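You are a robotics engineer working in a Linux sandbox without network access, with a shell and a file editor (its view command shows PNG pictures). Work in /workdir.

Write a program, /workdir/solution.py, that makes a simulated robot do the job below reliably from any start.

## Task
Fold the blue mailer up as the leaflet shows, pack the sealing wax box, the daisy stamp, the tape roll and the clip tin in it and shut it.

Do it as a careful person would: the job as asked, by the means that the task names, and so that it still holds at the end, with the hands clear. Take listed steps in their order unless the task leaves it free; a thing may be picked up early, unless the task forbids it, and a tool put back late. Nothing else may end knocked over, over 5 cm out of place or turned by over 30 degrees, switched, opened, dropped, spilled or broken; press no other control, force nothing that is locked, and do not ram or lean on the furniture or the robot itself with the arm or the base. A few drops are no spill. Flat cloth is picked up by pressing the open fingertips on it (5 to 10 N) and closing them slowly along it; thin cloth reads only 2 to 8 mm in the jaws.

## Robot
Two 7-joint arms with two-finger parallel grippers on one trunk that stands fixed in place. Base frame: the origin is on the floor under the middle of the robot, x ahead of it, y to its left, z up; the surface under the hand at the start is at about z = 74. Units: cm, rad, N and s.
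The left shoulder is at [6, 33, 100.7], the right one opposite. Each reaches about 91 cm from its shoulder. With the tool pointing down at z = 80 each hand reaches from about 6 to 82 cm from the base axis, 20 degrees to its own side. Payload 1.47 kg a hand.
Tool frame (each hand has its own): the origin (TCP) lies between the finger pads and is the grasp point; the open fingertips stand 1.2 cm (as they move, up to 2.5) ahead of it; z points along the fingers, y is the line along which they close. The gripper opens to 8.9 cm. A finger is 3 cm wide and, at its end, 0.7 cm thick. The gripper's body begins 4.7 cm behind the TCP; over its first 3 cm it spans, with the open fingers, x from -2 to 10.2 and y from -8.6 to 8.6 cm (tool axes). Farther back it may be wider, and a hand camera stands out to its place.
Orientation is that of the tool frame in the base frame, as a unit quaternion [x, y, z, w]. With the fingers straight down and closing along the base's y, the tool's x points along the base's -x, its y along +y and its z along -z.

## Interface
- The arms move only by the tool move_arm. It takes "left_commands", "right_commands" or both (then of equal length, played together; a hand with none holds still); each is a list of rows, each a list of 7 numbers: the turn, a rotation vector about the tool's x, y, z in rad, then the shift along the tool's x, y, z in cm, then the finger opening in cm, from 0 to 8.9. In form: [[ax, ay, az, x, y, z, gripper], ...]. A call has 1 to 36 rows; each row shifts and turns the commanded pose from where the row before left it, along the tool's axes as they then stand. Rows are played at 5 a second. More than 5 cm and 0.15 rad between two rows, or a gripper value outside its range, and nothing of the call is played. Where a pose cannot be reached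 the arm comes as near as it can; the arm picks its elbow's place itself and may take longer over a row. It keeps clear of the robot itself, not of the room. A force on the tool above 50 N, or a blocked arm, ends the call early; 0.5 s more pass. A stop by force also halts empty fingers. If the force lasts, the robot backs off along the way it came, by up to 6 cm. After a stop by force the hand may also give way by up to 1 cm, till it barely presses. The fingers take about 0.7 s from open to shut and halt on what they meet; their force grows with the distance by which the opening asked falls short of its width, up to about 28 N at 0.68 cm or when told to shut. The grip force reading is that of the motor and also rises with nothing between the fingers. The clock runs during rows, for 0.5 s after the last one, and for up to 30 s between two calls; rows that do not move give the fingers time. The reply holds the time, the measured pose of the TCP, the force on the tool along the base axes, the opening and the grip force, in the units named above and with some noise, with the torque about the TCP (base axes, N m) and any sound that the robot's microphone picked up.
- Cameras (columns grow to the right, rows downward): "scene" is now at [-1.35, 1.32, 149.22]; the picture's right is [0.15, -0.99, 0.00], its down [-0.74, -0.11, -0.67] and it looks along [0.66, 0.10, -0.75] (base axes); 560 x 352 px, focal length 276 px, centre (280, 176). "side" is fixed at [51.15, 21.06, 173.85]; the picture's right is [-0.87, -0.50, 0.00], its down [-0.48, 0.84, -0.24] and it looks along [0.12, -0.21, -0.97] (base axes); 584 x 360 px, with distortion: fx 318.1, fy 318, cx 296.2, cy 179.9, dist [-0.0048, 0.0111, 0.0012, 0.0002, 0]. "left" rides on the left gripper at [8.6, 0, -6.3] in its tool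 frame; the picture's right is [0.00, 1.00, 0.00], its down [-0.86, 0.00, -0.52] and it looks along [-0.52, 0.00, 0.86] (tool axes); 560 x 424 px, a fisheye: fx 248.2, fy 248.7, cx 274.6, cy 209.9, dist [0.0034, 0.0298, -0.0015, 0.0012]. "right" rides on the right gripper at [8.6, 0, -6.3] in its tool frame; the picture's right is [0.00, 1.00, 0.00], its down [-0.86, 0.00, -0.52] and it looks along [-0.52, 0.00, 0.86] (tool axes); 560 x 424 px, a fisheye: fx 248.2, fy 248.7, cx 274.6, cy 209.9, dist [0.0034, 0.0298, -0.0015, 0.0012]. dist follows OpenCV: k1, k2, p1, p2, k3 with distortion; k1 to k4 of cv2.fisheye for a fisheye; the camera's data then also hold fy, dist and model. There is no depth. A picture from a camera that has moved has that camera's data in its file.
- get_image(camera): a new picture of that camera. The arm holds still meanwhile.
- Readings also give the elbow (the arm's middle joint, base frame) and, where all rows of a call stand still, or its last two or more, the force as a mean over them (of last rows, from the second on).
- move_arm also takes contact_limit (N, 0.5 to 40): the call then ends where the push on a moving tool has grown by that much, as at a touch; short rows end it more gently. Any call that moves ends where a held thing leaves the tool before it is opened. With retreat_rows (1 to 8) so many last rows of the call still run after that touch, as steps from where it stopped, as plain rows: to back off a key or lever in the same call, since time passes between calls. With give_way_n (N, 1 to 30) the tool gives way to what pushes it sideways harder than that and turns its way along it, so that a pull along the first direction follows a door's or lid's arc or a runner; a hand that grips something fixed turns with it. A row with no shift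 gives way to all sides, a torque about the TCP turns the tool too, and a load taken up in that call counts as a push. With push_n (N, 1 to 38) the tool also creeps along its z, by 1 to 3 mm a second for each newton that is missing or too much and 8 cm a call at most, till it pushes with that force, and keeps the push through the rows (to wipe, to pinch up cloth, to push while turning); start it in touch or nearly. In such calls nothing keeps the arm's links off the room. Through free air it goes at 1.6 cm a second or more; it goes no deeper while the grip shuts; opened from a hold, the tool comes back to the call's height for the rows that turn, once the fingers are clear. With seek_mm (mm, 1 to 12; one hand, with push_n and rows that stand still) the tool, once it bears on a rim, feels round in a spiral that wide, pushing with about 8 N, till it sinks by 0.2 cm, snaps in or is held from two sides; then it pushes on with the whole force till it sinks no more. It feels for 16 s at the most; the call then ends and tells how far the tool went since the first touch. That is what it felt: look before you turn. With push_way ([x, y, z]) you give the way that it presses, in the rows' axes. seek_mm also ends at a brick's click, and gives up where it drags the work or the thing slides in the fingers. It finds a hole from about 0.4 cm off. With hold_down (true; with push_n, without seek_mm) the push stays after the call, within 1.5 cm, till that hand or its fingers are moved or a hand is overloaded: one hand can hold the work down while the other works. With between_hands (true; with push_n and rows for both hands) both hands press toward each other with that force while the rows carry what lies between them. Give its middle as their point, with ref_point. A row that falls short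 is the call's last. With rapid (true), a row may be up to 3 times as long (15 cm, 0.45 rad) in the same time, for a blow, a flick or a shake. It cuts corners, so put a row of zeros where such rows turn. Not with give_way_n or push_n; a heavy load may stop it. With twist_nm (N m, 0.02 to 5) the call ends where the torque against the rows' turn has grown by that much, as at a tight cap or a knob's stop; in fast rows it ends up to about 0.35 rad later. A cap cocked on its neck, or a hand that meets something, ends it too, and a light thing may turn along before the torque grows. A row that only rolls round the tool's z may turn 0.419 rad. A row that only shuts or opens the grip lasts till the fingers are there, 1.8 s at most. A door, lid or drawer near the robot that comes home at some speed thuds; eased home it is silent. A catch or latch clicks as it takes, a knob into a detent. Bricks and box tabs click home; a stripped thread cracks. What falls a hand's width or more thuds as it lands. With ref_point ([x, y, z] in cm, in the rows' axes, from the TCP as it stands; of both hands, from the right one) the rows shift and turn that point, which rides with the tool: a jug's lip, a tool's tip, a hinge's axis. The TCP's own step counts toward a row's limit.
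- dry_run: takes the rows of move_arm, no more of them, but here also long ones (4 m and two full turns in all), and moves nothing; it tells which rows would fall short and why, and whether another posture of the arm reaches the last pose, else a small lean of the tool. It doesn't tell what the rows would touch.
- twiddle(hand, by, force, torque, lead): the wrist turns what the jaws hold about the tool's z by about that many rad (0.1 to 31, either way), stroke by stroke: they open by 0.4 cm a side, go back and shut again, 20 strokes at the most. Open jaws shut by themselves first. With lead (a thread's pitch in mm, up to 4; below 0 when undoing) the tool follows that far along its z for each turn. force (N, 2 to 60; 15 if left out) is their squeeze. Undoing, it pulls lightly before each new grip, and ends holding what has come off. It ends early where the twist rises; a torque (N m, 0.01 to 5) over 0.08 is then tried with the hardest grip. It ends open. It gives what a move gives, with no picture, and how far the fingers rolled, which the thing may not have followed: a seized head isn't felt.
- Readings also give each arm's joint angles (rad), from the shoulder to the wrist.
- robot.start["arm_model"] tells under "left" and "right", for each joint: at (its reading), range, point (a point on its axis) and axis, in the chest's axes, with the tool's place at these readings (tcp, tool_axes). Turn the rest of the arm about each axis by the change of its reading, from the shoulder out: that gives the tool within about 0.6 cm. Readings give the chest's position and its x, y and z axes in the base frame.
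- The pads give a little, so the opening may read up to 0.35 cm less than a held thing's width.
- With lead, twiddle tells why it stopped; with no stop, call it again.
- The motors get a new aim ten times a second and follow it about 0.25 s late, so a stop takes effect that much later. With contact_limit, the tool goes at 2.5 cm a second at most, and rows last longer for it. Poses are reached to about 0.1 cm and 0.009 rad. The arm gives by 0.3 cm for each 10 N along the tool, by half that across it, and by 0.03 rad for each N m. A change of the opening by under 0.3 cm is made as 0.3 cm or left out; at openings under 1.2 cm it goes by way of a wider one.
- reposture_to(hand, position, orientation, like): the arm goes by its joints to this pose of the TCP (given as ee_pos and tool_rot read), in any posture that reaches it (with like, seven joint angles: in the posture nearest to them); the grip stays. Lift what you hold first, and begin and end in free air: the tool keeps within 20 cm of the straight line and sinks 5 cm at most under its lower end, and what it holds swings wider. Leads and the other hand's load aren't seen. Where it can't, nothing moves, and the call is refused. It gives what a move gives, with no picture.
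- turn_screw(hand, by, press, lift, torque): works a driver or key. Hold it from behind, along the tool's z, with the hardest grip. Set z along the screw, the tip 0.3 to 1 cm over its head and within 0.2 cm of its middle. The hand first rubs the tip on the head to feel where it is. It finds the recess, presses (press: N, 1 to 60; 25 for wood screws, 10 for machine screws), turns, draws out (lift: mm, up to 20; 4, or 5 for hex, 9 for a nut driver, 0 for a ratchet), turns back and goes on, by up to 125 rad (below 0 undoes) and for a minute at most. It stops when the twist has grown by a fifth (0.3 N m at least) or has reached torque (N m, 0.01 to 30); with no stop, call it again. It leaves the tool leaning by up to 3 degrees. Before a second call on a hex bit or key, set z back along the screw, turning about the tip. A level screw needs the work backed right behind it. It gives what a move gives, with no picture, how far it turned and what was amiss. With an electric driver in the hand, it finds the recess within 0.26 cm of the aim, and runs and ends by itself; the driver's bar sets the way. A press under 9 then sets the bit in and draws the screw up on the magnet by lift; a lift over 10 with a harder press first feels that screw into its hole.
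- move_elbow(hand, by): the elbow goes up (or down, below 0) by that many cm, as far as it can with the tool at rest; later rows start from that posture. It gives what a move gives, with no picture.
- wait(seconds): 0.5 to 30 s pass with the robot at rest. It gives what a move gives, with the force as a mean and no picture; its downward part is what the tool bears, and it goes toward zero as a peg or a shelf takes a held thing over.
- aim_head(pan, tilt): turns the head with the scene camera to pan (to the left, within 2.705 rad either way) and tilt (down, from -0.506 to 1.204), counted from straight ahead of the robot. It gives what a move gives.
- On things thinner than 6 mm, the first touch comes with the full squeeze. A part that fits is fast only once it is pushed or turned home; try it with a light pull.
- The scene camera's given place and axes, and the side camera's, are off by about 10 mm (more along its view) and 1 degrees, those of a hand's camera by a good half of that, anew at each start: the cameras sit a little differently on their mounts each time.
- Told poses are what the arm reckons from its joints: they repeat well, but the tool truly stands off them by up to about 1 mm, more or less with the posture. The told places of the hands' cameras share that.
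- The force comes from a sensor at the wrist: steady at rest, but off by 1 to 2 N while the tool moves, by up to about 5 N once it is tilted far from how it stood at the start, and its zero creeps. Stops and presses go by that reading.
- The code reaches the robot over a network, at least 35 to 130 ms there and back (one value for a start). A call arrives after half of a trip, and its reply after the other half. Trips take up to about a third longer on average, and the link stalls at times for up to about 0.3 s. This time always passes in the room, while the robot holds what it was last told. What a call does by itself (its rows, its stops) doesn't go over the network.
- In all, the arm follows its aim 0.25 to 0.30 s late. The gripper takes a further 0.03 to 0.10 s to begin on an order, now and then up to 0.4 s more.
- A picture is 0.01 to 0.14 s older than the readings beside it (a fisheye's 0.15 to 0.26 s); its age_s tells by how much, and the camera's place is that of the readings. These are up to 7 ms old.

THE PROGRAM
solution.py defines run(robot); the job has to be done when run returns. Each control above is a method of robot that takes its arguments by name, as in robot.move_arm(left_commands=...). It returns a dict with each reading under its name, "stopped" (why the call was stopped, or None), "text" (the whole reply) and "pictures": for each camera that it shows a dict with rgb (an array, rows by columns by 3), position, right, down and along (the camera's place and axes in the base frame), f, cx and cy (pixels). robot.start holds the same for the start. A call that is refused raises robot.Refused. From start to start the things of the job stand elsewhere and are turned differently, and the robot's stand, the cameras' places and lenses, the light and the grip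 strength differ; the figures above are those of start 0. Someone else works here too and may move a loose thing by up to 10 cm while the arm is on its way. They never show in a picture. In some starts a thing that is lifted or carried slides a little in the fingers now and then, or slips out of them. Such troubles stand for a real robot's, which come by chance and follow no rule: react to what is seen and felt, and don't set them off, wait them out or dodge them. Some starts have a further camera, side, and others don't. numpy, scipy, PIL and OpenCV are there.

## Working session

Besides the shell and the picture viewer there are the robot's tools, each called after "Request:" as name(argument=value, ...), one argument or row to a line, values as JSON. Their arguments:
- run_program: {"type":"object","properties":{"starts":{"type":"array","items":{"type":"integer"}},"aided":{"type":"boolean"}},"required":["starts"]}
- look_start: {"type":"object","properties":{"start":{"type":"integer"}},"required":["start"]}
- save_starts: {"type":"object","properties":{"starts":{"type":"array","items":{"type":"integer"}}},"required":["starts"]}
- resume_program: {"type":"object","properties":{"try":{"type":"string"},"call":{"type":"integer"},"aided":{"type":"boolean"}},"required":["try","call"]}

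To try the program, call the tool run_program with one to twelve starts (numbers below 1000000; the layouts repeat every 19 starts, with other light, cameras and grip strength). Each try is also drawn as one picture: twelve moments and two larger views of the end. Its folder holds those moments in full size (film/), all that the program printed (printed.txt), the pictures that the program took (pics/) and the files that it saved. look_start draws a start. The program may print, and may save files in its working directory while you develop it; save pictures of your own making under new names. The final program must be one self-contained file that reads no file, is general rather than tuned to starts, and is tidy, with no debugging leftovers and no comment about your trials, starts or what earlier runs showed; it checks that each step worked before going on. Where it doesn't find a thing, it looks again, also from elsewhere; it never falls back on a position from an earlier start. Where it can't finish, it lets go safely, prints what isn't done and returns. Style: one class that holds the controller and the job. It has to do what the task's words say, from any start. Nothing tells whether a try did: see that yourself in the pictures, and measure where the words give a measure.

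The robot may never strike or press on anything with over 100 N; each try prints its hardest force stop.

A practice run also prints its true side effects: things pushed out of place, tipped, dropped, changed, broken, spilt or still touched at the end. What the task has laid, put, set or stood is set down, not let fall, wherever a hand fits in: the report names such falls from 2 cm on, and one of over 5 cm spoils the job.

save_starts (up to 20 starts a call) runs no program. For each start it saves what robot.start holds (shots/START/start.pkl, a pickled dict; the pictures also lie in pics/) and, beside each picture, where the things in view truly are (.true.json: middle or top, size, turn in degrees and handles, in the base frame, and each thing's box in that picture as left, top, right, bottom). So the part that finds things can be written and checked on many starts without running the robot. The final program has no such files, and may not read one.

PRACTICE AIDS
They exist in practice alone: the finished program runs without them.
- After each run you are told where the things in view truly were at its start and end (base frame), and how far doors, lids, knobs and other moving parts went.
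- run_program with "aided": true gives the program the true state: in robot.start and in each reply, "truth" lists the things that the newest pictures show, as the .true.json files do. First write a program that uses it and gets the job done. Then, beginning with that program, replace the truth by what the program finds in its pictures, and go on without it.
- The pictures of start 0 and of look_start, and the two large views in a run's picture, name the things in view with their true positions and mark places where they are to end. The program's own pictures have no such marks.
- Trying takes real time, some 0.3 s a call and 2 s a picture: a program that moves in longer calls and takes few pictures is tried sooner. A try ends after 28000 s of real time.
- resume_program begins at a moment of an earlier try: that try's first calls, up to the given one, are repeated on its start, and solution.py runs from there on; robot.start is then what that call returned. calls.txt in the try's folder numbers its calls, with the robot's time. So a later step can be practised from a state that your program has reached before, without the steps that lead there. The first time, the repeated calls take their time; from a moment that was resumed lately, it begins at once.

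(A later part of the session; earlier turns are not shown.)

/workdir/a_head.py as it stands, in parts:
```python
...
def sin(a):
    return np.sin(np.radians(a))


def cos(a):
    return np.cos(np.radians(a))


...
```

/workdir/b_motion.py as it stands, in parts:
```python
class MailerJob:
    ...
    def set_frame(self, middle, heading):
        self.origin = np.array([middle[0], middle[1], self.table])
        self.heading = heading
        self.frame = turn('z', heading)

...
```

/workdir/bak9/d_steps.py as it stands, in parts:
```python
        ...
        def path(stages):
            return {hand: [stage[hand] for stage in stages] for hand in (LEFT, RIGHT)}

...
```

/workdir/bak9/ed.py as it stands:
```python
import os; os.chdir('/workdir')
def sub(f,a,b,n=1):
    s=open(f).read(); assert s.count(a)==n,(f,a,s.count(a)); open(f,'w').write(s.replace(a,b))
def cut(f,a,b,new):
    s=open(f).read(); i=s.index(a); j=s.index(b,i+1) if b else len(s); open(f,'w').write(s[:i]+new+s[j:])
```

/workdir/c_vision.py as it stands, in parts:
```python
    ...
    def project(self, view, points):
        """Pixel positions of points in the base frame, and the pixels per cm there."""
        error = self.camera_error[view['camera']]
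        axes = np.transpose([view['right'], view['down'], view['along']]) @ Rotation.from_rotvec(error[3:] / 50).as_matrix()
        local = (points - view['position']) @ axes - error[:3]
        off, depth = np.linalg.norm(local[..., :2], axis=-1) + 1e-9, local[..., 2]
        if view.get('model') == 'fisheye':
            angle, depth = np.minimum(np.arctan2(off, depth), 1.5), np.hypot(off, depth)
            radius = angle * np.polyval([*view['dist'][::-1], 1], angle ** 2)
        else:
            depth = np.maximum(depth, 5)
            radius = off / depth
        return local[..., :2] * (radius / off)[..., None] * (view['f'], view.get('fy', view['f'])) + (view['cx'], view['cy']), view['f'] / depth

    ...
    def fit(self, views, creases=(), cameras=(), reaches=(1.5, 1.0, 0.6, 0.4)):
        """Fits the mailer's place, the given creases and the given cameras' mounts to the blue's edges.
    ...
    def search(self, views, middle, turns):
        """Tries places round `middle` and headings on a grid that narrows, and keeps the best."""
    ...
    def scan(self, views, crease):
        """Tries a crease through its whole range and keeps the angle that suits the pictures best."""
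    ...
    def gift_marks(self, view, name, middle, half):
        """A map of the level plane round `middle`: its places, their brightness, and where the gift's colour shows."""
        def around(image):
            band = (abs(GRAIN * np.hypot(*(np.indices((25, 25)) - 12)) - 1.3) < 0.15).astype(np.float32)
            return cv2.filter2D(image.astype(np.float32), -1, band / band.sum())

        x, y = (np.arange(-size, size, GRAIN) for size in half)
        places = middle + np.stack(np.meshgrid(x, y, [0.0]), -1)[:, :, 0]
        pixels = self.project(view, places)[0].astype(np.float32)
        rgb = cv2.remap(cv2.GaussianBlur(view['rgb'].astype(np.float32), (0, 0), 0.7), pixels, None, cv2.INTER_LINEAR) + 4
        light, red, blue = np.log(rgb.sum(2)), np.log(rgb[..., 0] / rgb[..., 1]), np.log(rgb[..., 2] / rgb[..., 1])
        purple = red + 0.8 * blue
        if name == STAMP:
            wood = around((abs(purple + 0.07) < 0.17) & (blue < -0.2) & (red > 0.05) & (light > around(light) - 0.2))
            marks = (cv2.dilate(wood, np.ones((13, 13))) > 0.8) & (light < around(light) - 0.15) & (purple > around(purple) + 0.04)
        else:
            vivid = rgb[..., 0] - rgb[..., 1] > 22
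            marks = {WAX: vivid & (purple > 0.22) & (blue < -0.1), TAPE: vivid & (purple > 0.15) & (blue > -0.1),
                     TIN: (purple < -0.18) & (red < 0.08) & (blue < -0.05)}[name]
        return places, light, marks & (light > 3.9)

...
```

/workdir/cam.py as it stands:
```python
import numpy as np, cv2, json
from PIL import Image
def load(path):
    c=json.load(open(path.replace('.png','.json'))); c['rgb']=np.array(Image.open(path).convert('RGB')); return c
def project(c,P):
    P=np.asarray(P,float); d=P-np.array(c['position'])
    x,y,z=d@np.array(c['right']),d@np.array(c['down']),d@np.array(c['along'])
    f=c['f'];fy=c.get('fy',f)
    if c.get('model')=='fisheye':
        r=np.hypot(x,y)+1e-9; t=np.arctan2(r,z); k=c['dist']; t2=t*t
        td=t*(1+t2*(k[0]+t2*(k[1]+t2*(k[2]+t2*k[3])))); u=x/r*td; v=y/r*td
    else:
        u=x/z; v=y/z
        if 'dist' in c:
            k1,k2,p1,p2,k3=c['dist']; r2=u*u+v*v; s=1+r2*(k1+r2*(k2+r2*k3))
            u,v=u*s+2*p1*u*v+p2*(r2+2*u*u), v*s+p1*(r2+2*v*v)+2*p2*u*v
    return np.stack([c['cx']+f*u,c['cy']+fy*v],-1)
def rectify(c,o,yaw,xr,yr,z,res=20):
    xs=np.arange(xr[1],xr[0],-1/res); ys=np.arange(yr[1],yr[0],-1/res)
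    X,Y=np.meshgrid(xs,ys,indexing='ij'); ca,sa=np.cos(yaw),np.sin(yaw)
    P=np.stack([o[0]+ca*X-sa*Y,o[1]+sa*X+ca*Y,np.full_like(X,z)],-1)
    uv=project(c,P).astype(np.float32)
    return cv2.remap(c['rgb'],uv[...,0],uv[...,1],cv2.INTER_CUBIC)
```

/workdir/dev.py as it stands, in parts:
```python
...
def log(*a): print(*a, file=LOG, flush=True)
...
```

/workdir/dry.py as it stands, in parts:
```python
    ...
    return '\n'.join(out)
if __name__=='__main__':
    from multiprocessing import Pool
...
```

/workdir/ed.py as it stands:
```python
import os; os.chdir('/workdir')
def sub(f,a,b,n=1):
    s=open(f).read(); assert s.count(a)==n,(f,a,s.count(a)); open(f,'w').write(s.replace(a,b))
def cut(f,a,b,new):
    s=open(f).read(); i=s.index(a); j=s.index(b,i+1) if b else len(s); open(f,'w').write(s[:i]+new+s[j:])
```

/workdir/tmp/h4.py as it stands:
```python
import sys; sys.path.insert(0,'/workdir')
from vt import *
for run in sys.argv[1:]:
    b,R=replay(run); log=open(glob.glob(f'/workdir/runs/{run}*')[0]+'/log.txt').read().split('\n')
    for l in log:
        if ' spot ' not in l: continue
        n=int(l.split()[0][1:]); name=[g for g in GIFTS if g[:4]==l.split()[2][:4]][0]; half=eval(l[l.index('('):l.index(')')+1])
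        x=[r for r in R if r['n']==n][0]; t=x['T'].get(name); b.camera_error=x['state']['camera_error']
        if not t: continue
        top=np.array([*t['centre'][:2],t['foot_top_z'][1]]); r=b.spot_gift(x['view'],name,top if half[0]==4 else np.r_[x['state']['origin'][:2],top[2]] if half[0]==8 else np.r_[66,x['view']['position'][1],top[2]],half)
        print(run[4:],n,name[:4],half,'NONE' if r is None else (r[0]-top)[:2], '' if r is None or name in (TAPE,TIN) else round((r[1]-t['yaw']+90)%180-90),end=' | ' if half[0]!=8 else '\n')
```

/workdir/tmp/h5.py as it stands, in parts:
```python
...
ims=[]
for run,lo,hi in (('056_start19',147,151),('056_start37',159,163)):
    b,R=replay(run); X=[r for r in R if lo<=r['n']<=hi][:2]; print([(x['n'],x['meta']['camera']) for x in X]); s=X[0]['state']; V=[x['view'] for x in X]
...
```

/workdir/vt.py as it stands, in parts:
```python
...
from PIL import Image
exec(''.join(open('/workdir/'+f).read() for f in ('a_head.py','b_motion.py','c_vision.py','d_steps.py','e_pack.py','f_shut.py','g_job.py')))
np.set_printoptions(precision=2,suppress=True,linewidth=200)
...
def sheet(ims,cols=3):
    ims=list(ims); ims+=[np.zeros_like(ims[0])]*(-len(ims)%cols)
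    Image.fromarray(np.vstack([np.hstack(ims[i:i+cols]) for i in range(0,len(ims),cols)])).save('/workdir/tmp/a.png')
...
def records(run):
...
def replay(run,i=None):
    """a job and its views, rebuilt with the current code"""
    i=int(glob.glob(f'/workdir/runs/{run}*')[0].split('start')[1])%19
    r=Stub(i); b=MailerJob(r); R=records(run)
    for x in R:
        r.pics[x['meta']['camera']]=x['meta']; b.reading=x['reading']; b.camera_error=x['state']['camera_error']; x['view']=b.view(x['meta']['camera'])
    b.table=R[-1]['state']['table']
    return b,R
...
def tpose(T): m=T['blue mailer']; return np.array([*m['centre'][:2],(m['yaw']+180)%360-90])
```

View /workdir/tmp/a.png

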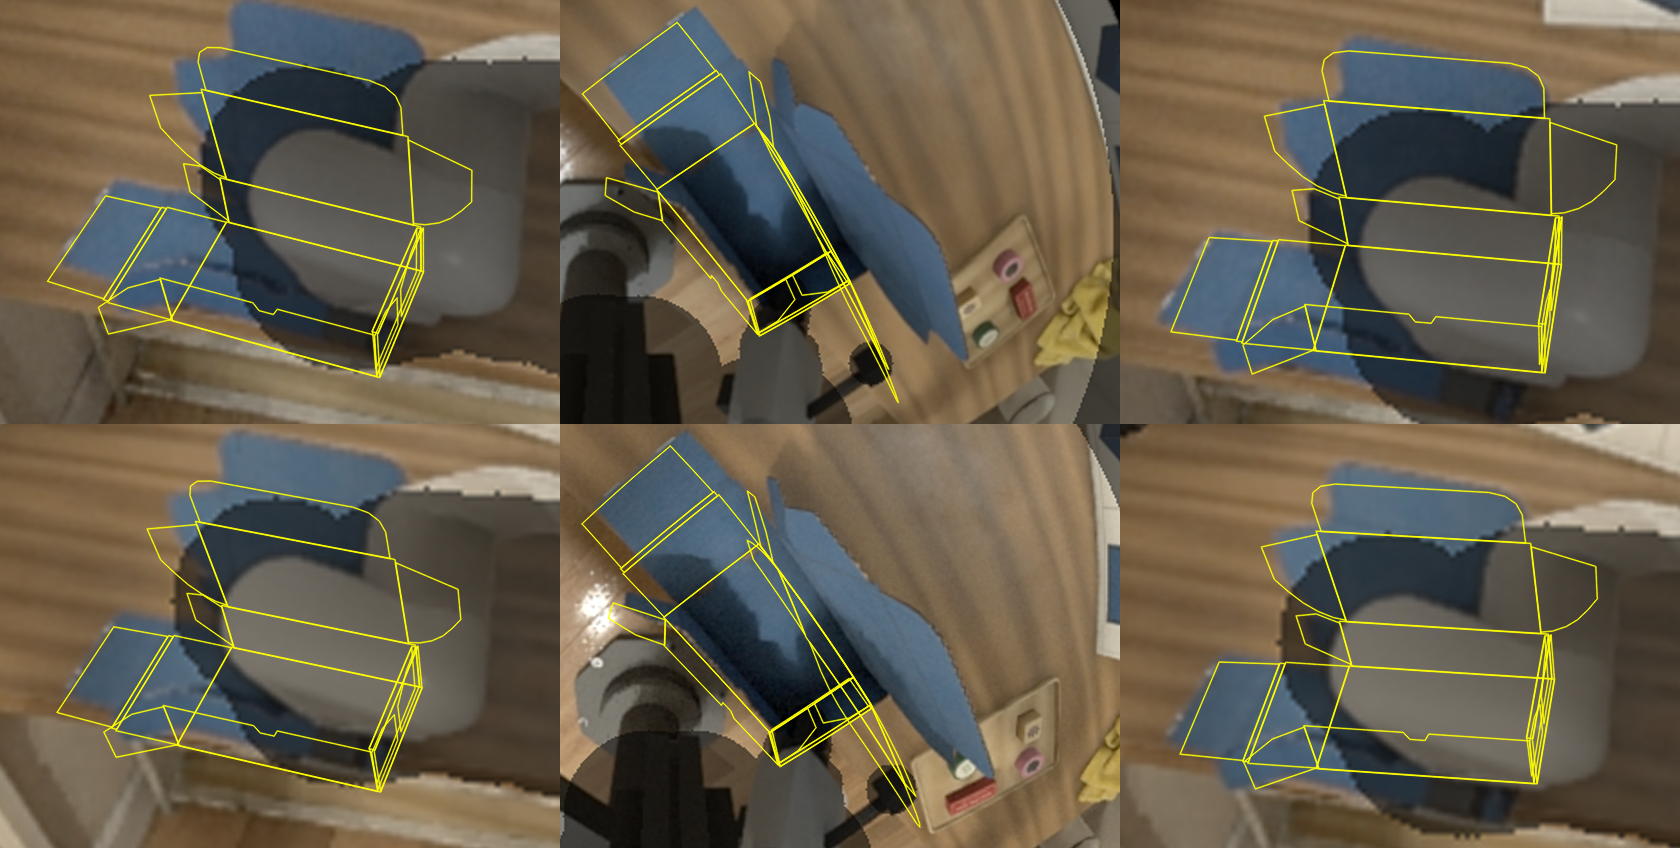

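```bash
cd /workdir && cat > tmp/h6.py <<'E'
import sys; sys.path.insert(0,'/workdir')
from vt import *
from multiprocessing import Pool
def groups(R):
    G=[]
    for x in R:
        if not x['tag'].startswith('locate'): continue
        if x['meta']['camera']=='scene': G.append([])
        G[-1].append(x)
    return G
def one(run):
    b,R=replay(run); rng=np.random.default_rng(1); res=[]
    for X in groups(R)[2::2]:
        s=X[0]['state']; V=[x['view'] for x in X]; T=X[-1]['T']; tp=tpose(T); worked=[w for w in [X[0]['tag'][7:]] if w]
        b.camera_error=s['camera_error']; b.locked={k for k,a in s['angles'].items() if type(a) is int and a==90 and k!='lid'}
        loose=[c for c in s['angles'] if c not in b.locked]
        a=rng.uniform(0,360); d=rng.uniform(1,4)*np.array([cos(a),sin(a)]); dh=rng.uniform(-10,10); dl=rng.uniform(-13,13); out=[]
        for m in range(4):
            b.angles=dict(s['angles']); b.set_frame(tp[:2]+d,tp[2]+dh)
            if 'lid' in b.angles and 'lid' not in worked: b.angles['lid']+=dl
            o,h=b.origin,b.heading
            if m==1: b.search(V,o,h+np.arange(-30,31,10))
            for w in worked: b.scan(V,w)
            if m==3:
                b.search(V,o,h+np.arange(-30,31,10)); 
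            if m>=2: b.fit(V,['lid'] if 'lid' in loose else [],reaches=(4,3,2))
            sh=b.fit(V,loose); e=np.r_[b.origin[:2],b.heading]-tp
            out+=[sh,max(np.abs(e[:2]).max()/.5,abs(e[2])/2.5)]
        res.append(out)
    return res
if __name__=='__main__':
    with Pool(2) as P: A=np.array(sum(P.map(one,['056_start19','056_start37','056_start6','056_start5','056_start26','056_start32']),[]))
    for m in range(4):
        sh,e=A[:,2*m],A[:,2*m+1]; print(m,'n',len(e),'good',np.sum((e<1)&(sh>.7)),'right but low',np.sum((e<1)&(sh<=.7)),'wrong shares',np.sort(sh[e>=1])[::-1][:8])
E
time python3 tmp/h6.py
python3 - <<'E'
from ed import *
sub('c_vision.py', "vivid = rgb[..., 0] - rgb[..., 1] > 22", "vivid = (rgb[..., 0] - rgb[..., 1] > 22) | (red > 0.6)")
E
python3 tmp/h4.py 056_start1 056_start19 056_start34 056_start37 056_start32 054_start2 056_start5 056_start47| tr '|' '\n' | grep "seal\|tape" | awk '{k=$3$4$5; $1="";$2="";$3="";$4="";$5=""; a[k]=a[k] $0} END{for(k in a) print k, a[k]}' | tr -s ' '
```

```text
0 n 75 good 74 right but low 0 wrong shares [0.44]
1 n 75 good 70 right but low 0 wrong shares [0.55 0.46 0.43 0.36 0.35]
2 n 75 good 71 right but low 0 wrong shares [0.54 0.4  0.37 0.36]
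3 n 75 good 70 right but low 0 wrong shares [0.54 0.46 0.4  0.36 0.36]
seal(22,26) [0.02 0.11] -1 [-0.21 0.13] 0 [0.03 0. ] -4 [-0.17 -0.13] -2 [-0.18 -0.08] 3 [ 0.05 -0.01] 3 [-0.05 0. ] 0 [-0.03 0.07] 0 [-0.2 -0.04] 0 [-0.21 -0.1 ] 0 [-0.03 -0.04] 0 [-0.03 0.11] 0 [0.07 0.09] -1 [0.08 0.16] -1 [-0.08 0.02] -2 [-0.06 0.05] 0
tape(4,2) [-0.28 0.23] [ 0.16 -0.02] [0.16 0.02] [0.07 0.14] [-0.14 -0.08] [0.06 0.09] [0.12 0.16] [-0.12 0.13]
seal(4,2) [-0.72 0.12] 0 [-2.84 -0.13] 2 [-2.78 0.12] 0 [-0.1 0.2] 1 [-0.46 -0.06] 0 [0.08 0.12] 0 [-0.12 0.25] 0 [-0.21 0.13] 0
tape(8,10) [0.09 0.16] [ 0.37 -0.07] [0.3 0.04] [0.14 0.14] [ 0.14 -0.09] [0.16 0.05] [0.21 0.25] [0.09 0.12]
tape(4,4) [-0.01 0.14] [ 0.15 -0.01] [ 0.23 -0.18] [0.04 0.13] [-0.07 -0.1 ] [0.05 0.13] [0.06 0.17] [-0.02 0.09]
seal(4,4) [0.1 0.38] 0 [-0.07 -0.13] 1 [-0.1 -0.05] 0 [0.08 0.08] 0 [-0.05 -0.03] 0 [-0.01 0.15] 0 [-0.12 0.23] 0 [-0.02 0.02] -1
seal(8,10) [-0.15 0.17] -3 [ 0.26 -0.17] -2 [ 0.14 -0.12] 0 [ 0.15 -0.02] -2 [ 0.01 -0.02] 1 [0.01 0.02] 0 [-0.19 0.11] -2 [0.14 0.14] 1
tape(22,26) [-0.02 0.03] [-0.04 0.04] [ 0.07 -0.06] [ 0.04 -0.08] [0.17 0.01] [ 0.12 -0.07] [-0.03 0.1 ] [0. 0.07] [-0.03 0. ] [-0.21 -0.14] [0.07 0.04] [ 0.07 -0.02] [0.06 0.07] [0.07 0.12] [0.07 0.05] [0.1 0.01]
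real	0m52.206s
user	1m40.663s
sys	0m1.214s
```

```bash
cd /workdir && cat > tmp/h2.py <<'E'
import sys; sys.path.insert(0,'/workdir')
from vt import *
ims=[];M=[]
for run,n in (('056_start19',218),('056_start34',213),('056_start1',211)):
    R=records(run)
    x=[r for r in R if r['n']==n][0]; im=x['meta']['rgb'].copy(); ims.append((255*(im[120:380,130:430]/255)**.6).astype(np.uint8))
    rgb=cv2.GaussianBlur(im.astype(np.float32),(0,0),.7)+4
    light, red, blue = np.log(rgb.sum(2)), np.log(rgb[..., 0] / rgb[..., 1]), np.log(rgb[..., 2] / rgb[..., 1]); purple=red+.8*blue
    im//=2; vivid = (rgb[..., 0] - rgb[..., 1] > 22) | (red > 0.6)
    im[vivid&(purple > 0.22) & (blue < -0.1)&(light>3.9)]=(255,0,0); im[vivid&(purple > 0.15) & (blue > -0.1)&(light>3.9)]=(255,255,0)
    M.append(im[120:380,130:430]); print([rgb[r,262].round()-4 for r in range(200,330,15)])
sheet(ims+M)
E
python3 tmp/h2.py
```

```text
[array([29., 46., 63.], dtype=float32), array([94., 40., 36.], dtype=float32), array([96., 35., 30.], dtype=float32), array([97., 38., 32.], dtype=float32), array([102.,  44.,  38.], dtype=float32), array([71., 38., 28.], dtype=float32), array([78., 51., 39.], dtype=float32), array([40., 23., 16.], dtype=float32), array([18., 27., 35.], dtype=float32)]
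[array([73., 32., 31.], dtype=float32), array([83., 29., 23.], dtype=float32), array([85., 30., 25.], dtype=float32), array([86., 30., 24.], dtype=float32), array([59., 23., 20.], dtype=float32), array([53., 23., 18.], dtype=float32), array([49., 27., 23.], dtype=float32), array([32., 13., 11.], dtype=float32), array([20., 29., 37.], dtype=float32)]
[array([89., 35., 30.], dtype=float32), array([89., 34., 30.], dtype=float32), array([84., 31., 24.], dtype=float32), array([79., 26., 23.], dtype=float32), array([77., 28., 22.], dtype=float32), array([71., 27., 24.], dtype=float32), array([68., 30., 24.], dtype=float32), array([34.,  9.,  6.], dtype=float32), array([13., 20., 27.], dtype=float32)]
```

View /workdir/tmp/a.png

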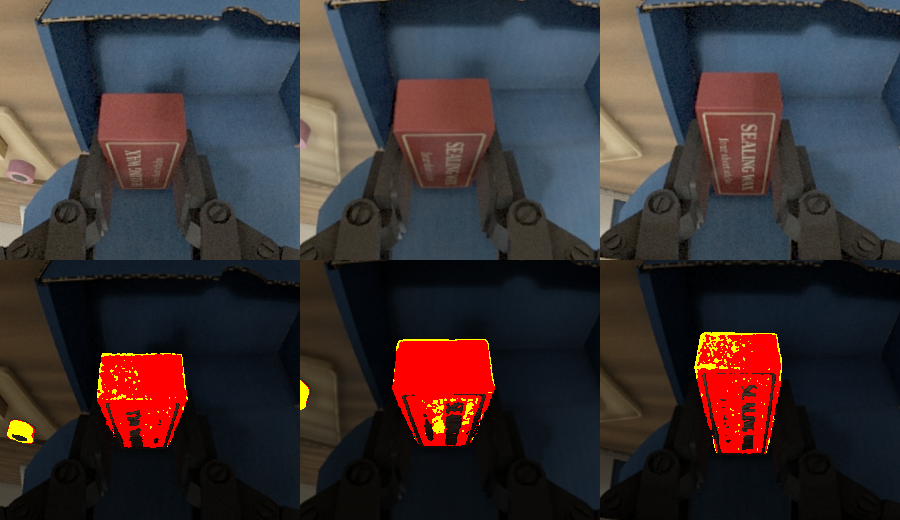

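```bash
cd /workdir && ls && wc -l *.py && cat a_head.py b_motion.py
```

```text
__pycache__
a_head.py
an.py
armmodel.py
b_motion.py
bak
bak9
c_vision.py
cam.py
d_steps.py
dev.py
dry.py
e_pack.py
ed.py
exp.py
exp_main.py
f_shut.py
fake.py
final
g_job.py
kin.py
lg
lib2.py
mk
model.py
mont.py
old
opt.py
packtest.py
pics
post.py
runs
shots
solution.py
start0
steps.py
tail.py
tmp
vt.py
z_main.py
   143 a_head.py
    37 an.py
     1 armmodel.py
   213 b_motion.py
   293 c_vision.py
    23 cam.py
   324 d_steps.py
   125 dev.py
    52 dry.py
    95 e_pack.py
     5 ed.py
     1 exp.py
    41 exp_main.py
    59 f_shut.py
    50 fake.py
   151 g_job.py
    28 kin.py
   186 lib2.py
   121 model.py
    19 mont.py
   105 opt.py
    23 packtest.py
    25 post.py
  1406 solution.py
   167 steps.py
     5 tail.py
    52 vt.py
     4 z_main.py
  3754 total
"""Folds the blue mailer, packs the four gifts into it and shuts it.

Places on the mailer are given in its own frame (u, v, z), in cm: the origin is the middle of its
floor on the table, u runs toward the lid and v to the left. Angles are in degrees. A tool attitude
is a triple: the lean from straight down toward x and toward y, and the heading of the tool's x.
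A waypoint is (TCP position, attitude, finger opening).
"""
import re
from contextlib import suppress

import cv2
import numpy as np
from scipy.optimize import least_squares
from scipy.spatial import cKDTree
from scipy.spatial.transform import Rotation

LEFT, RIGHT = 'left', 'right'
HAND, SIDE = {1: LEFT, -1: RIGHT}, {LEFT: 1, RIGHT: -1}
DOWN, AHEAD = (0, 0, -1), (1, 0, 0)
FLIP = np.diag([1.0, -1.0, -1.0])
# Joint angles at which each arm points its tool down over the table, with the elbow up.
EASY = {LEFT: (-0.08, -0.4, 0, 2.25, 0, 1.29, -0.08), RIGHT: (0.57, -0.05, 0, 1.92, 0, 1.28, 0.05)}
WAX, STAMP, TAPE, TIN = 'sealing wax box', 'daisy stamp', 'tape roll', 'clip tin'
# The gifts' length, width and height, and their places (u, v) in the mailer.
GIFTS = {WAX: (8.0, 3.2, 2.0, (0.4, -4.5)), STAMP: (4.0, 3.0, 2.2, (-1.9, -0.35)),
         TAPE: (4.1, 4.1, 2.0, (-1.7, 4.15)), TIN: (4.3, 4.3, 2.0, (2.55, 2.2))}
# How far below a gift's top the fingertips take it, and the size of a cell in the maps in which gifts are sought.
GRASP, GRAIN = 1.15, 0.125
# Spheres (x, y, z in the tool frame, radius) that cover a shut gripper and its camera.
GRIPPER = np.array([(0, 0, 1.2, 1.6), (0, 0, -2, 2), (0, 2.5, -6.5, 3), (0, -2.5, -6.5, 3), (9, 0, -8, 2),
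                    (-4.5, 0, -11, 2.5), (0, 0, -13, 5.3)])


def sin(a):
    return np.sin(np.radians(a))


def cos(a):
    return np.cos(np.radians(a))


def turn(axis, angle):
    return Rotation.from_euler(axis, angle, degrees=True).as_matrix()


def unit(v):
    return np.asarray(v, float) / np.linalg.norm(v)


def fingertip(gap):
    """How far the fingertips stand ahead of the TCP at this opening."""
    return np.sqrt(5.5 ** 2 - (gap / 2 - 0.9) ** 2) - 3.0


def lean(azimuth, tilt, heading=None):
    """The attitude that points `tilt` off straight down, toward `azimuth`."""
    return np.array([tilt * cos(azimuth), tilt * sin(azimuth), azimuth if heading is None else heading])


def tool_axes(attitude):
    x, y, heading = attitude
    return Rotation.from_rotvec(np.radians([y, -x, 0])).as_matrix() @ turn('z', heading) @ FLIP


def attitude_of(axes, near=0):
    """The inverse of tool_axes, with the heading taken within half a turn of `near`."""
    z = axes[:, 2]
    attitude = lean(np.degrees(np.arctan2(z[1], z[0])), np.degrees(np.arccos(np.clip(-z[2], -1, 1))), 0)
    x = (tool_axes(attitude) @ FLIP).T @ axes[:, 0]
    attitude[2] = (np.degrees(np.arctan2(x[1], x[0])) - near + 180) % 360 - 180 + near
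    return attitude


def shifted(waypoint, shift):
    return waypoint[0] + shift, *waypoint[1:]


def raised(waypoint, height):
    return shifted(waypoint, (0, 0, height))


def rectangle(u0, u1, v0, v1):
    return [(u0, v0), (u1, v0), (u1, v1), (u0, v1)]


def cut_out():
    """The panels of the blank: (parent, point on the crease, way out from it, outline when flat)."""
    def mirrored(half):
        return half + [(u, -v) for u, v in half[::-1]]

    ear = [(5.8, 8.85), (11.07, 8.85), (10.92, 11.4), (9.4, 14), (5.8, 14)]
    wing = [(11.5, 8.24), (11.75, 9.25), (12.45, 10.4), (13.45, 11.4), (14.8, 12.3), (16.25, 13.1), (20.1, 13.1), (21.9, 8.24)]
    panels = {'floor': (None, (0, 0), (1, 0), rectangle(-5.6, 5.6, -9.08, 9.08)),
              'front': ('floor', (-5.6, 0), (-1, 0), mirrored([(-5.6, 8.85), (-11.24, 8.85), (-11.24, 1), (-10.4, 0.6)])),
              'back': ('floor', (5.6, 0), (1, 0), rectangle(5.6, 11.3, -8.85, 8.85)),
              'lid': ('back', (11.3, 0), (1, 0), rectangle(11.3, 22.28, -8.24, 8.24)),
              'tuck': ('lid', (22.28, 0), (1, 0), mirrored([(22.28, 7.85), (25.3, 7.85), (26.4, 7.5), (27.1, 6.75), (27.4, 5.6)]))}
    for s, side in HAND.items():
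        for name, parent, crease, outline in (
                ('front ear', 'front', 8.85, [(-u, v) for u, v in ear]),
                ('back ear', 'back', 8.85, ear),
                ('wall', 'floor', 9.08, rectangle(-5.55, 5.55, 9.08, 14.79)),
                ('wall top', side + ' wall', 14.79, rectangle(-5.4, 5.4, 14.79, 15.27)),
                ('inner wall', side + ' wall top', 15.27, [(-5.3, 15.27), (5.3, 15.27), (5.1, 20.65), (-5.1, 20.65)]),
                ('lid wing', 'lid', 8.24, wing)):
            panels[f'{side} {name}'] = (parent, (0, s * crease), (0, s), [(u, s * v) for u, v in outline])
    return panels


def ring(outline):
    """Points at most 1 cm apart round an outline."""
    corners = np.array(outline, float)
    return np.concatenate([np.linspace(a, b, int(np.linalg.norm(b - a)) + 1, endpoint=False)
                           for a, b in zip(corners, np.roll(corners, -1, axis=0))])


PANELS = cut_out()
RIMS = {name: ring(panel[3]) for name, panel in PANELS.items()}
RIM_SIZES = [len(rim) for rim in RIMS.values()]
RIM_NEXT = np.concatenate([np.roll(part, -1) for part in np.split(np.arange(sum(RIM_SIZES)), np.cumsum(RIM_SIZES)[:-1])])


def fold(angles):
    """Where each panel lies at these crease angles, as a 4 x 4 transform of the flat blank."""
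    frames = {}
    for name, (parent, point, way, _) in PANELS.items():
        own = np.eye(4)
        own[:3, :3] = Rotation.from_rotvec(np.radians(angles.get(name, 0)) * np.array([way[1], -way[0], 0])).as_matrix()
        own[:3, 3] = (*point, 0) - own[:3, :3] @ (*point, 0) + (0, 0, 0 if parent else 0.09)
        frames[name] = frames[parent] @ own if parent else own
    return frames


def on_panel(angles, name, u, v):
    """A point on the outside of a panel, and the way that a push there folds it."""
    frame = fold(angles)[name]
    return (frame @ (u, v, -0.09, 1))[:3], frame[:3, 2]


class Unfinished(Exception):
    """A step could not be done."""


class MailerJob:
    def __init__(self, robot):
        self.robot = robot
        self.reading = robot.start
        self.arms = robot.start['arm_model']
        self.chest = np.array(robot.start['chest position'])
        self.pose = {hand: self.measured_pose(hand, 0) for hand in (LEFT, RIGHT)}
        self.gap = {hand: min(8.9, robot.start[hand + '_finger_gap']) for hand in (LEFT, RIGHT)}
        self.random = np.random.default_rng(0)
        self.table = 74.0
        self.left_bound = 55.0
        self.edge = self.tray = self.lane = None
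        self.angles, self.locked = {}, set()
        self.camera_error = {camera: np.zeros(6) for camera in ('scene', LEFT, RIGHT)}
        self.clicks = 0
        self.resting = set()
        self.set_frame((60, 20), 0)

    # ---- Moving the arms

    def call(self, name, **arguments):
        reply = getattr(self.robot, name)(**arguments)
        if 'left_ee_pos' in reply:
            self.reading = reply
            self.clicks += 'click' in reply['text']
        return reply

    def measured_pose(self, hand, near):
        axes = Rotation.from_quat(self.reading[hand + '_tool_rot']).as_matrix()
        return np.array(self.reading[hand + '_ee_pos'], float), attitude_of(axes, near)

    @staticmethod
    def subdivide(paths, step, swing):
        """Cuts paths that are played together into rows of at most `step` cm and `swing` rad."""
        rows = [[path[0]] for path in paths]
        for i in range(1, max(map(len, paths))):
            legs = [(row[-1], path[min(i, len(path) - 1)]) for row, path in zip(rows, paths)]
            size = max(max(np.linalg.norm(b[0] - a[0]) / step, np.radians(np.linalg.norm(b[1] - a[1])) / swing)
                       for a, b in legs)
            count = max(1, int(np.ceil(size - 1e-6)))
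            for row, (a, b) in zip(rows, legs):
                row += [(a[0] + (b[0] - a[0]) * t, a[1] + (b[1] - a[1]) * t, b[2]) for t in np.arange(1, count + 1) / count]
        return rows

    @staticmethod
    def rows(points):
        """The move_arm rows that lead through these waypoints."""
        rows = []
        for (p, a, _), (q, b, gap) in zip(points, points[1:]):
            back = tool_axes(a).T
            rows.append([float(x) for x in (*Rotation.from_matrix(back @ tool_axes(b)).as_rotvec(), *back @ (q - p), gap)])
        return rows

    def move_both(self, paths, step=4.0, swing=0.14, wary=False, **options):
        """Takes each hand in `paths` through its waypoints; returns the last reply.

        After a stop by force the rest is tried once more, `wary` and slowly."""
        self.resting -= set(paths)
        dense = dict(zip(paths, self.subdivide([[self.here(hand), *path] for hand, path in paths.items()], step, swing)))
        reply = self.call('move_arm', **{hand + '_commands': self.rows(points[:37]) for hand, points in dense.items()}, **options)
        short, stop = 'short' in reply['text'], reply['stopped']
        jolted = bool(stop) and 'left the tool' not in stop
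        row = re.search(r'stopped in row (\d+)', reply['text'])
        done = int(row[1]) if row else 36
        remaining = {hand: [self.here(hand)] for hand in self.pose if stop}
        for hand, points in dense.items():
            place, attitude, self.gap[hand] = points[:done + 1][-1]
            self.pose[hand], remaining[hand] = (place, attitude), points[max(0, done + (not stop) - 3 * jolted):]
        for hand, (place, attitude) in self.pose.items():
            got = self.measured_pose(hand, attitude[2])
            miss = np.linalg.norm(got[0] - place)
            astray = miss > 0.45 or np.linalg.norm(got[1] - attitude) > 2.5
            if stop or (hand in paths and (short or (astray and np.linalg.norm(reply[hand + '_wrist_force']) < 3))):
                self.pose[hand] = got
                if short and not stop and miss > 2:
                    raise Unfinished(f'the {hand} arm fell short')
        if jolted and 'contact_limit' in options:
            return reply
        if jolted and wary:
            raise Unfinished('an arm was stopped twice')
        if jolted:
            return self.move_both(remaining, min(step, 0.3), 0.04, True, **options)
        return self.move_both(remaining, step, swing, wary, **options) if all(remaining.values()) else reply

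    def move(self, hand, path, **options):
        return self.move_both({hand: path}, **options)

    def here(self, hand, shift=(0, 0, 0), gap=None):
        place, attitude = self.pose[hand]
        return place + shift, attitude, self.gap[hand] if gap is None else gap

    def chain(self, hand, joints):
        """TCP, tool axes, joint points and joint axes for each row of joint angles."""
        arm = self.arms[hand]
        axes, shift = np.tile(np.eye(3), (len(joints), 1, 1)), np.tile(self.chest, (len(joints), 1))
        points, shafts = [], []
        for i in range(7):
            points.append(axes @ arm['point'][i] + shift)
            shafts.append(axes @ unit(arm['axis'][i]))
            own = Rotation.from_rotvec(shafts[i] * (joints[:, i:i + 1] - arm['at'][i])).as_matrix()
            axes, shift = own @ axes, np.einsum('nij,nj->ni', own, shift - points[i]) + points[i]
        return axes @ arm['tcp'] + shift, axes @ np.transpose(arm['tool_axes']), np.stack(points, 1), np.stack(shafts, 1)

    def follow(self, hand, joints, waypoint, rounds):
        """Brings each row of joint angles to a waypoint by least joint motion, as the arm does."""
        low, high = np.transpose(self.arms[hand]['range'])
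        goal = tool_axes(waypoint[1])
        for _ in range(rounds):
            tcp, axes, points, shafts = self.chain(hand, joints)
            miss = np.c_[(waypoint[0] - tcp) / 30, Rotation.from_matrix(goal @ axes.transpose(0, 2, 1)).as_rotvec()]
            slope = np.concatenate([np.cross(shafts, tcp[:, None] - points) / 30, shafts], 2)
            room = np.minimum(joints - low, high - joints)
            eased = slope * np.clip(room / 0.4, 0.05, 1)[..., None]
            change = (eased @ np.linalg.solve(slope.transpose(0, 2, 1) @ eased + 2e-3 * np.eye(6), miss[..., None]))[..., 0]
            joints = np.clip(joints + change / np.maximum(1, np.abs(change).max(1, keepdims=True) / 0.3), low, high)
        ease = np.linalg.svd(slope, compute_uv=False)[:, -1]
        return joints, 30 * np.linalg.norm(miss, axis=1), room.min(1), ease, points

    def clearance(self, tcp, axes, gap):
        """How far the gripper stays from the mailer at each of these poses."""
        spheres = np.r_[GRIPPER, [(0, s * (gap / 2 + 3), -4, 1.8) for s in HAND]]
        balls = tcp[..., None, :] + spheres[:, :3] @ np.swapaxes(axes, -1, -2)
        return (cKDTree(self.card_points()).query(balls)[0] - spheres[:, 3]).min(-1)

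    def swing_cost(self, hand, start, end):
        """How near a joint-space move comes to the mailer and the table, and how far it bows out."""
        t = np.linspace(0, 1, 12)[:, None, None]
        tcp, axes, _, _ = self.chain(hand, (start + (end - start) * t).reshape(-1, 7))
        tcp, axes = tcp.reshape(12, -1, 3), axes.reshape(12, -1, 3, 3)
        lowest = (tcp[..., 2:] + axes[..., 2, :] @ GRIPPER[:, :3].T - GRIPPER[:, 3]).min(-1)
        clear = np.minimum(self.clearance(tcp, axes, self.gap[hand]), lowest - self.table - 2)
        bow = np.linalg.norm(tcp - tcp[0] - (tcp[-1] - tcp[0]) * t, axis=2)
        cost = 0.6 * np.maximum(0, 3 - clear) + 2 * np.maximum(0, 1 - clear) + 0.3 * np.maximum(0, bow - 14) + 0.02 * bow
        return cost.max(0) + 0.1 * np.linalg.norm(end - start, axis=1)

    def postures(self, hand, path):
        """Joint angles for the first waypoint, best first for playing the whole path and leaving again, and their cost."""
        seeds = EASY[hand] + self.random.normal(size=(200, 7)) * (0.7, 0.5, 0.7, 0.3, 0.9, 0.3, 0.9)
        seeds[::3, 5] -= 2.1
        first = joints = self.follow(hand, seeds, path[0], 40)[0]
        side, cost = SIDE[hand], np.zeros((7, len(seeds)))
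        other = self.chain(HAND[-side], np.array([self.reading[HAND[-side] + '_joint angles']]))[2][0]
        upper, fore = cKDTree(np.linspace(other[1], other[3], 8)), cKDTree(np.r_[np.linspace(other[3], other[4], 8), other[6:]])
        for waypoint in self.subdivide([path], 2.5, 0.09)[0]:
            joints, miss, room, ease, points = self.follow(hand, joints, waypoint, 3)
            elbow = points[:, 3]
            own = np.r_[np.linspace(elbow, points[:, 4], 4), [points[:, 6]]]
            cost = np.maximum(cost, [3 * (miss - 0.1), 3 * (0.5 - room), 12 * (0.17 - ease),
                                     0.3 * (points[..., 1].max(1) + 7 - self.left_bound),
                                     0.1 * (14 - side * elbow[:, 1]), 0.1 * (self.table + 24 - elbow[:, 2]),
                                     0.6 * np.maximum(21.5 - upper.query(own)[0], 17 - fore.query(own)[0]).max(0)])
        now, rests = (np.tile(q, (len(seeds), 1)) for q in (self.reading[hand + '_joint angles'], self.rest_pose(hand)[1]))
        cost = np.r_[cost, [self.swing_cost(hand, now, first), self.swing_cost(hand, joints, rests)]]
        order = np.argsort(cost.sum(0))
        self.plan_note = cost[:, order[0]] #dev
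        return first[order][:40:5], cost.sum(0).min()

    def reposture(self, hand, waypoint, postures):
        place, attitude = waypoint[:2]
        self.resting.discard(hand)
        for joints in postures:
            try:
                self.call('reposture_to', hand=hand, position=[float(x) for x in place], like=[float(x) for x in joints],
                          orientation=[float(x) for x in Rotation.from_matrix(tool_axes(attitude)).as_quat()])
            except self.robot.Refused:
                continue
            self.pose[hand] = self.measured_pose(hand, attitude[2])
            return
        raise Unfinished(f'the {hand} arm found no way to its next place')

    def ready(self, hand, path):
        """Takes the hand to the start of a path, in a posture from which the arm can play all of it."""
        self.reposture(hand, path[0], self.postures(hand, path)[0])

    def rest_pose(self, hand):
        """The waypoint and joint angles at which a hand waits beside the mailer, with its camera on it."""
        y = min(self.origin[1] + 20 * SIDE[hand], 22 + 22 * SIDE[hand])
        waypoint = np.array([52, y, self.table + 33]), np.array([0, 0, 45 * SIDE[hand]]), self.gap[hand]
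        return waypoint, self.follow(hand, np.array([EASY[hand]]), waypoint, 30)[0][0]

    def rest(self, *hands):
        for hand in hands:
            waypoint, joints = self.rest_pose(hand)
            self.reposture(hand, waypoint, [joints] * 4)
            self.resting.add(hand)

    # ---- The mailer's frame

    def set_frame(self, middle, heading):
        self.origin = np.array([middle[0], middle[1], self.table])
        self.heading = heading
        self.frame = turn('z', heading)

    def card_points(self):
        """Points about 1 cm apart on all panels, in the base frame."""
        points = []
        for name, frame in fold(self.angles).items():
            outline = np.array(PANELS[name][3])
            u, v = np.meshgrid(*(np.linspace(a, b, int(b - a) + 2) for a, b in zip(outline.min(0), outline.max(0))))
            points.append(np.c_[u.ravel(), v.ravel()] @ frame[:3, :2].T + frame[:3, 3])
        return np.concatenate(points) @ self.frame.T + self.origin

    def at(self, place, attitude, gap=0.0, spot=(0, 0, 0)):
        """The waypoint that puts a spot of the fingertips (tool axes, from their middle) at a place on the mailer."""
        attitude = self.frame @ attitude + (0, 0, self.heading)
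        tip = np.add(spot, (0, 0, fingertip(gap)))
        return self.origin + self.frame @ place - tool_axes(attitude) @ tip, attitude, gap

    def touch(self, place, attitude, way=DOWN):
        """The waypoint that puts the corner of the shut fingertips that is foremost along `way` at a place."""
        x, y, _ = tool_axes(attitude).T @ unit(way)
        return self.at(place, attitude, 0.0, (1.5 * np.tanh(8 * x), 0.45 * np.tanh(4 * y), 0))
```

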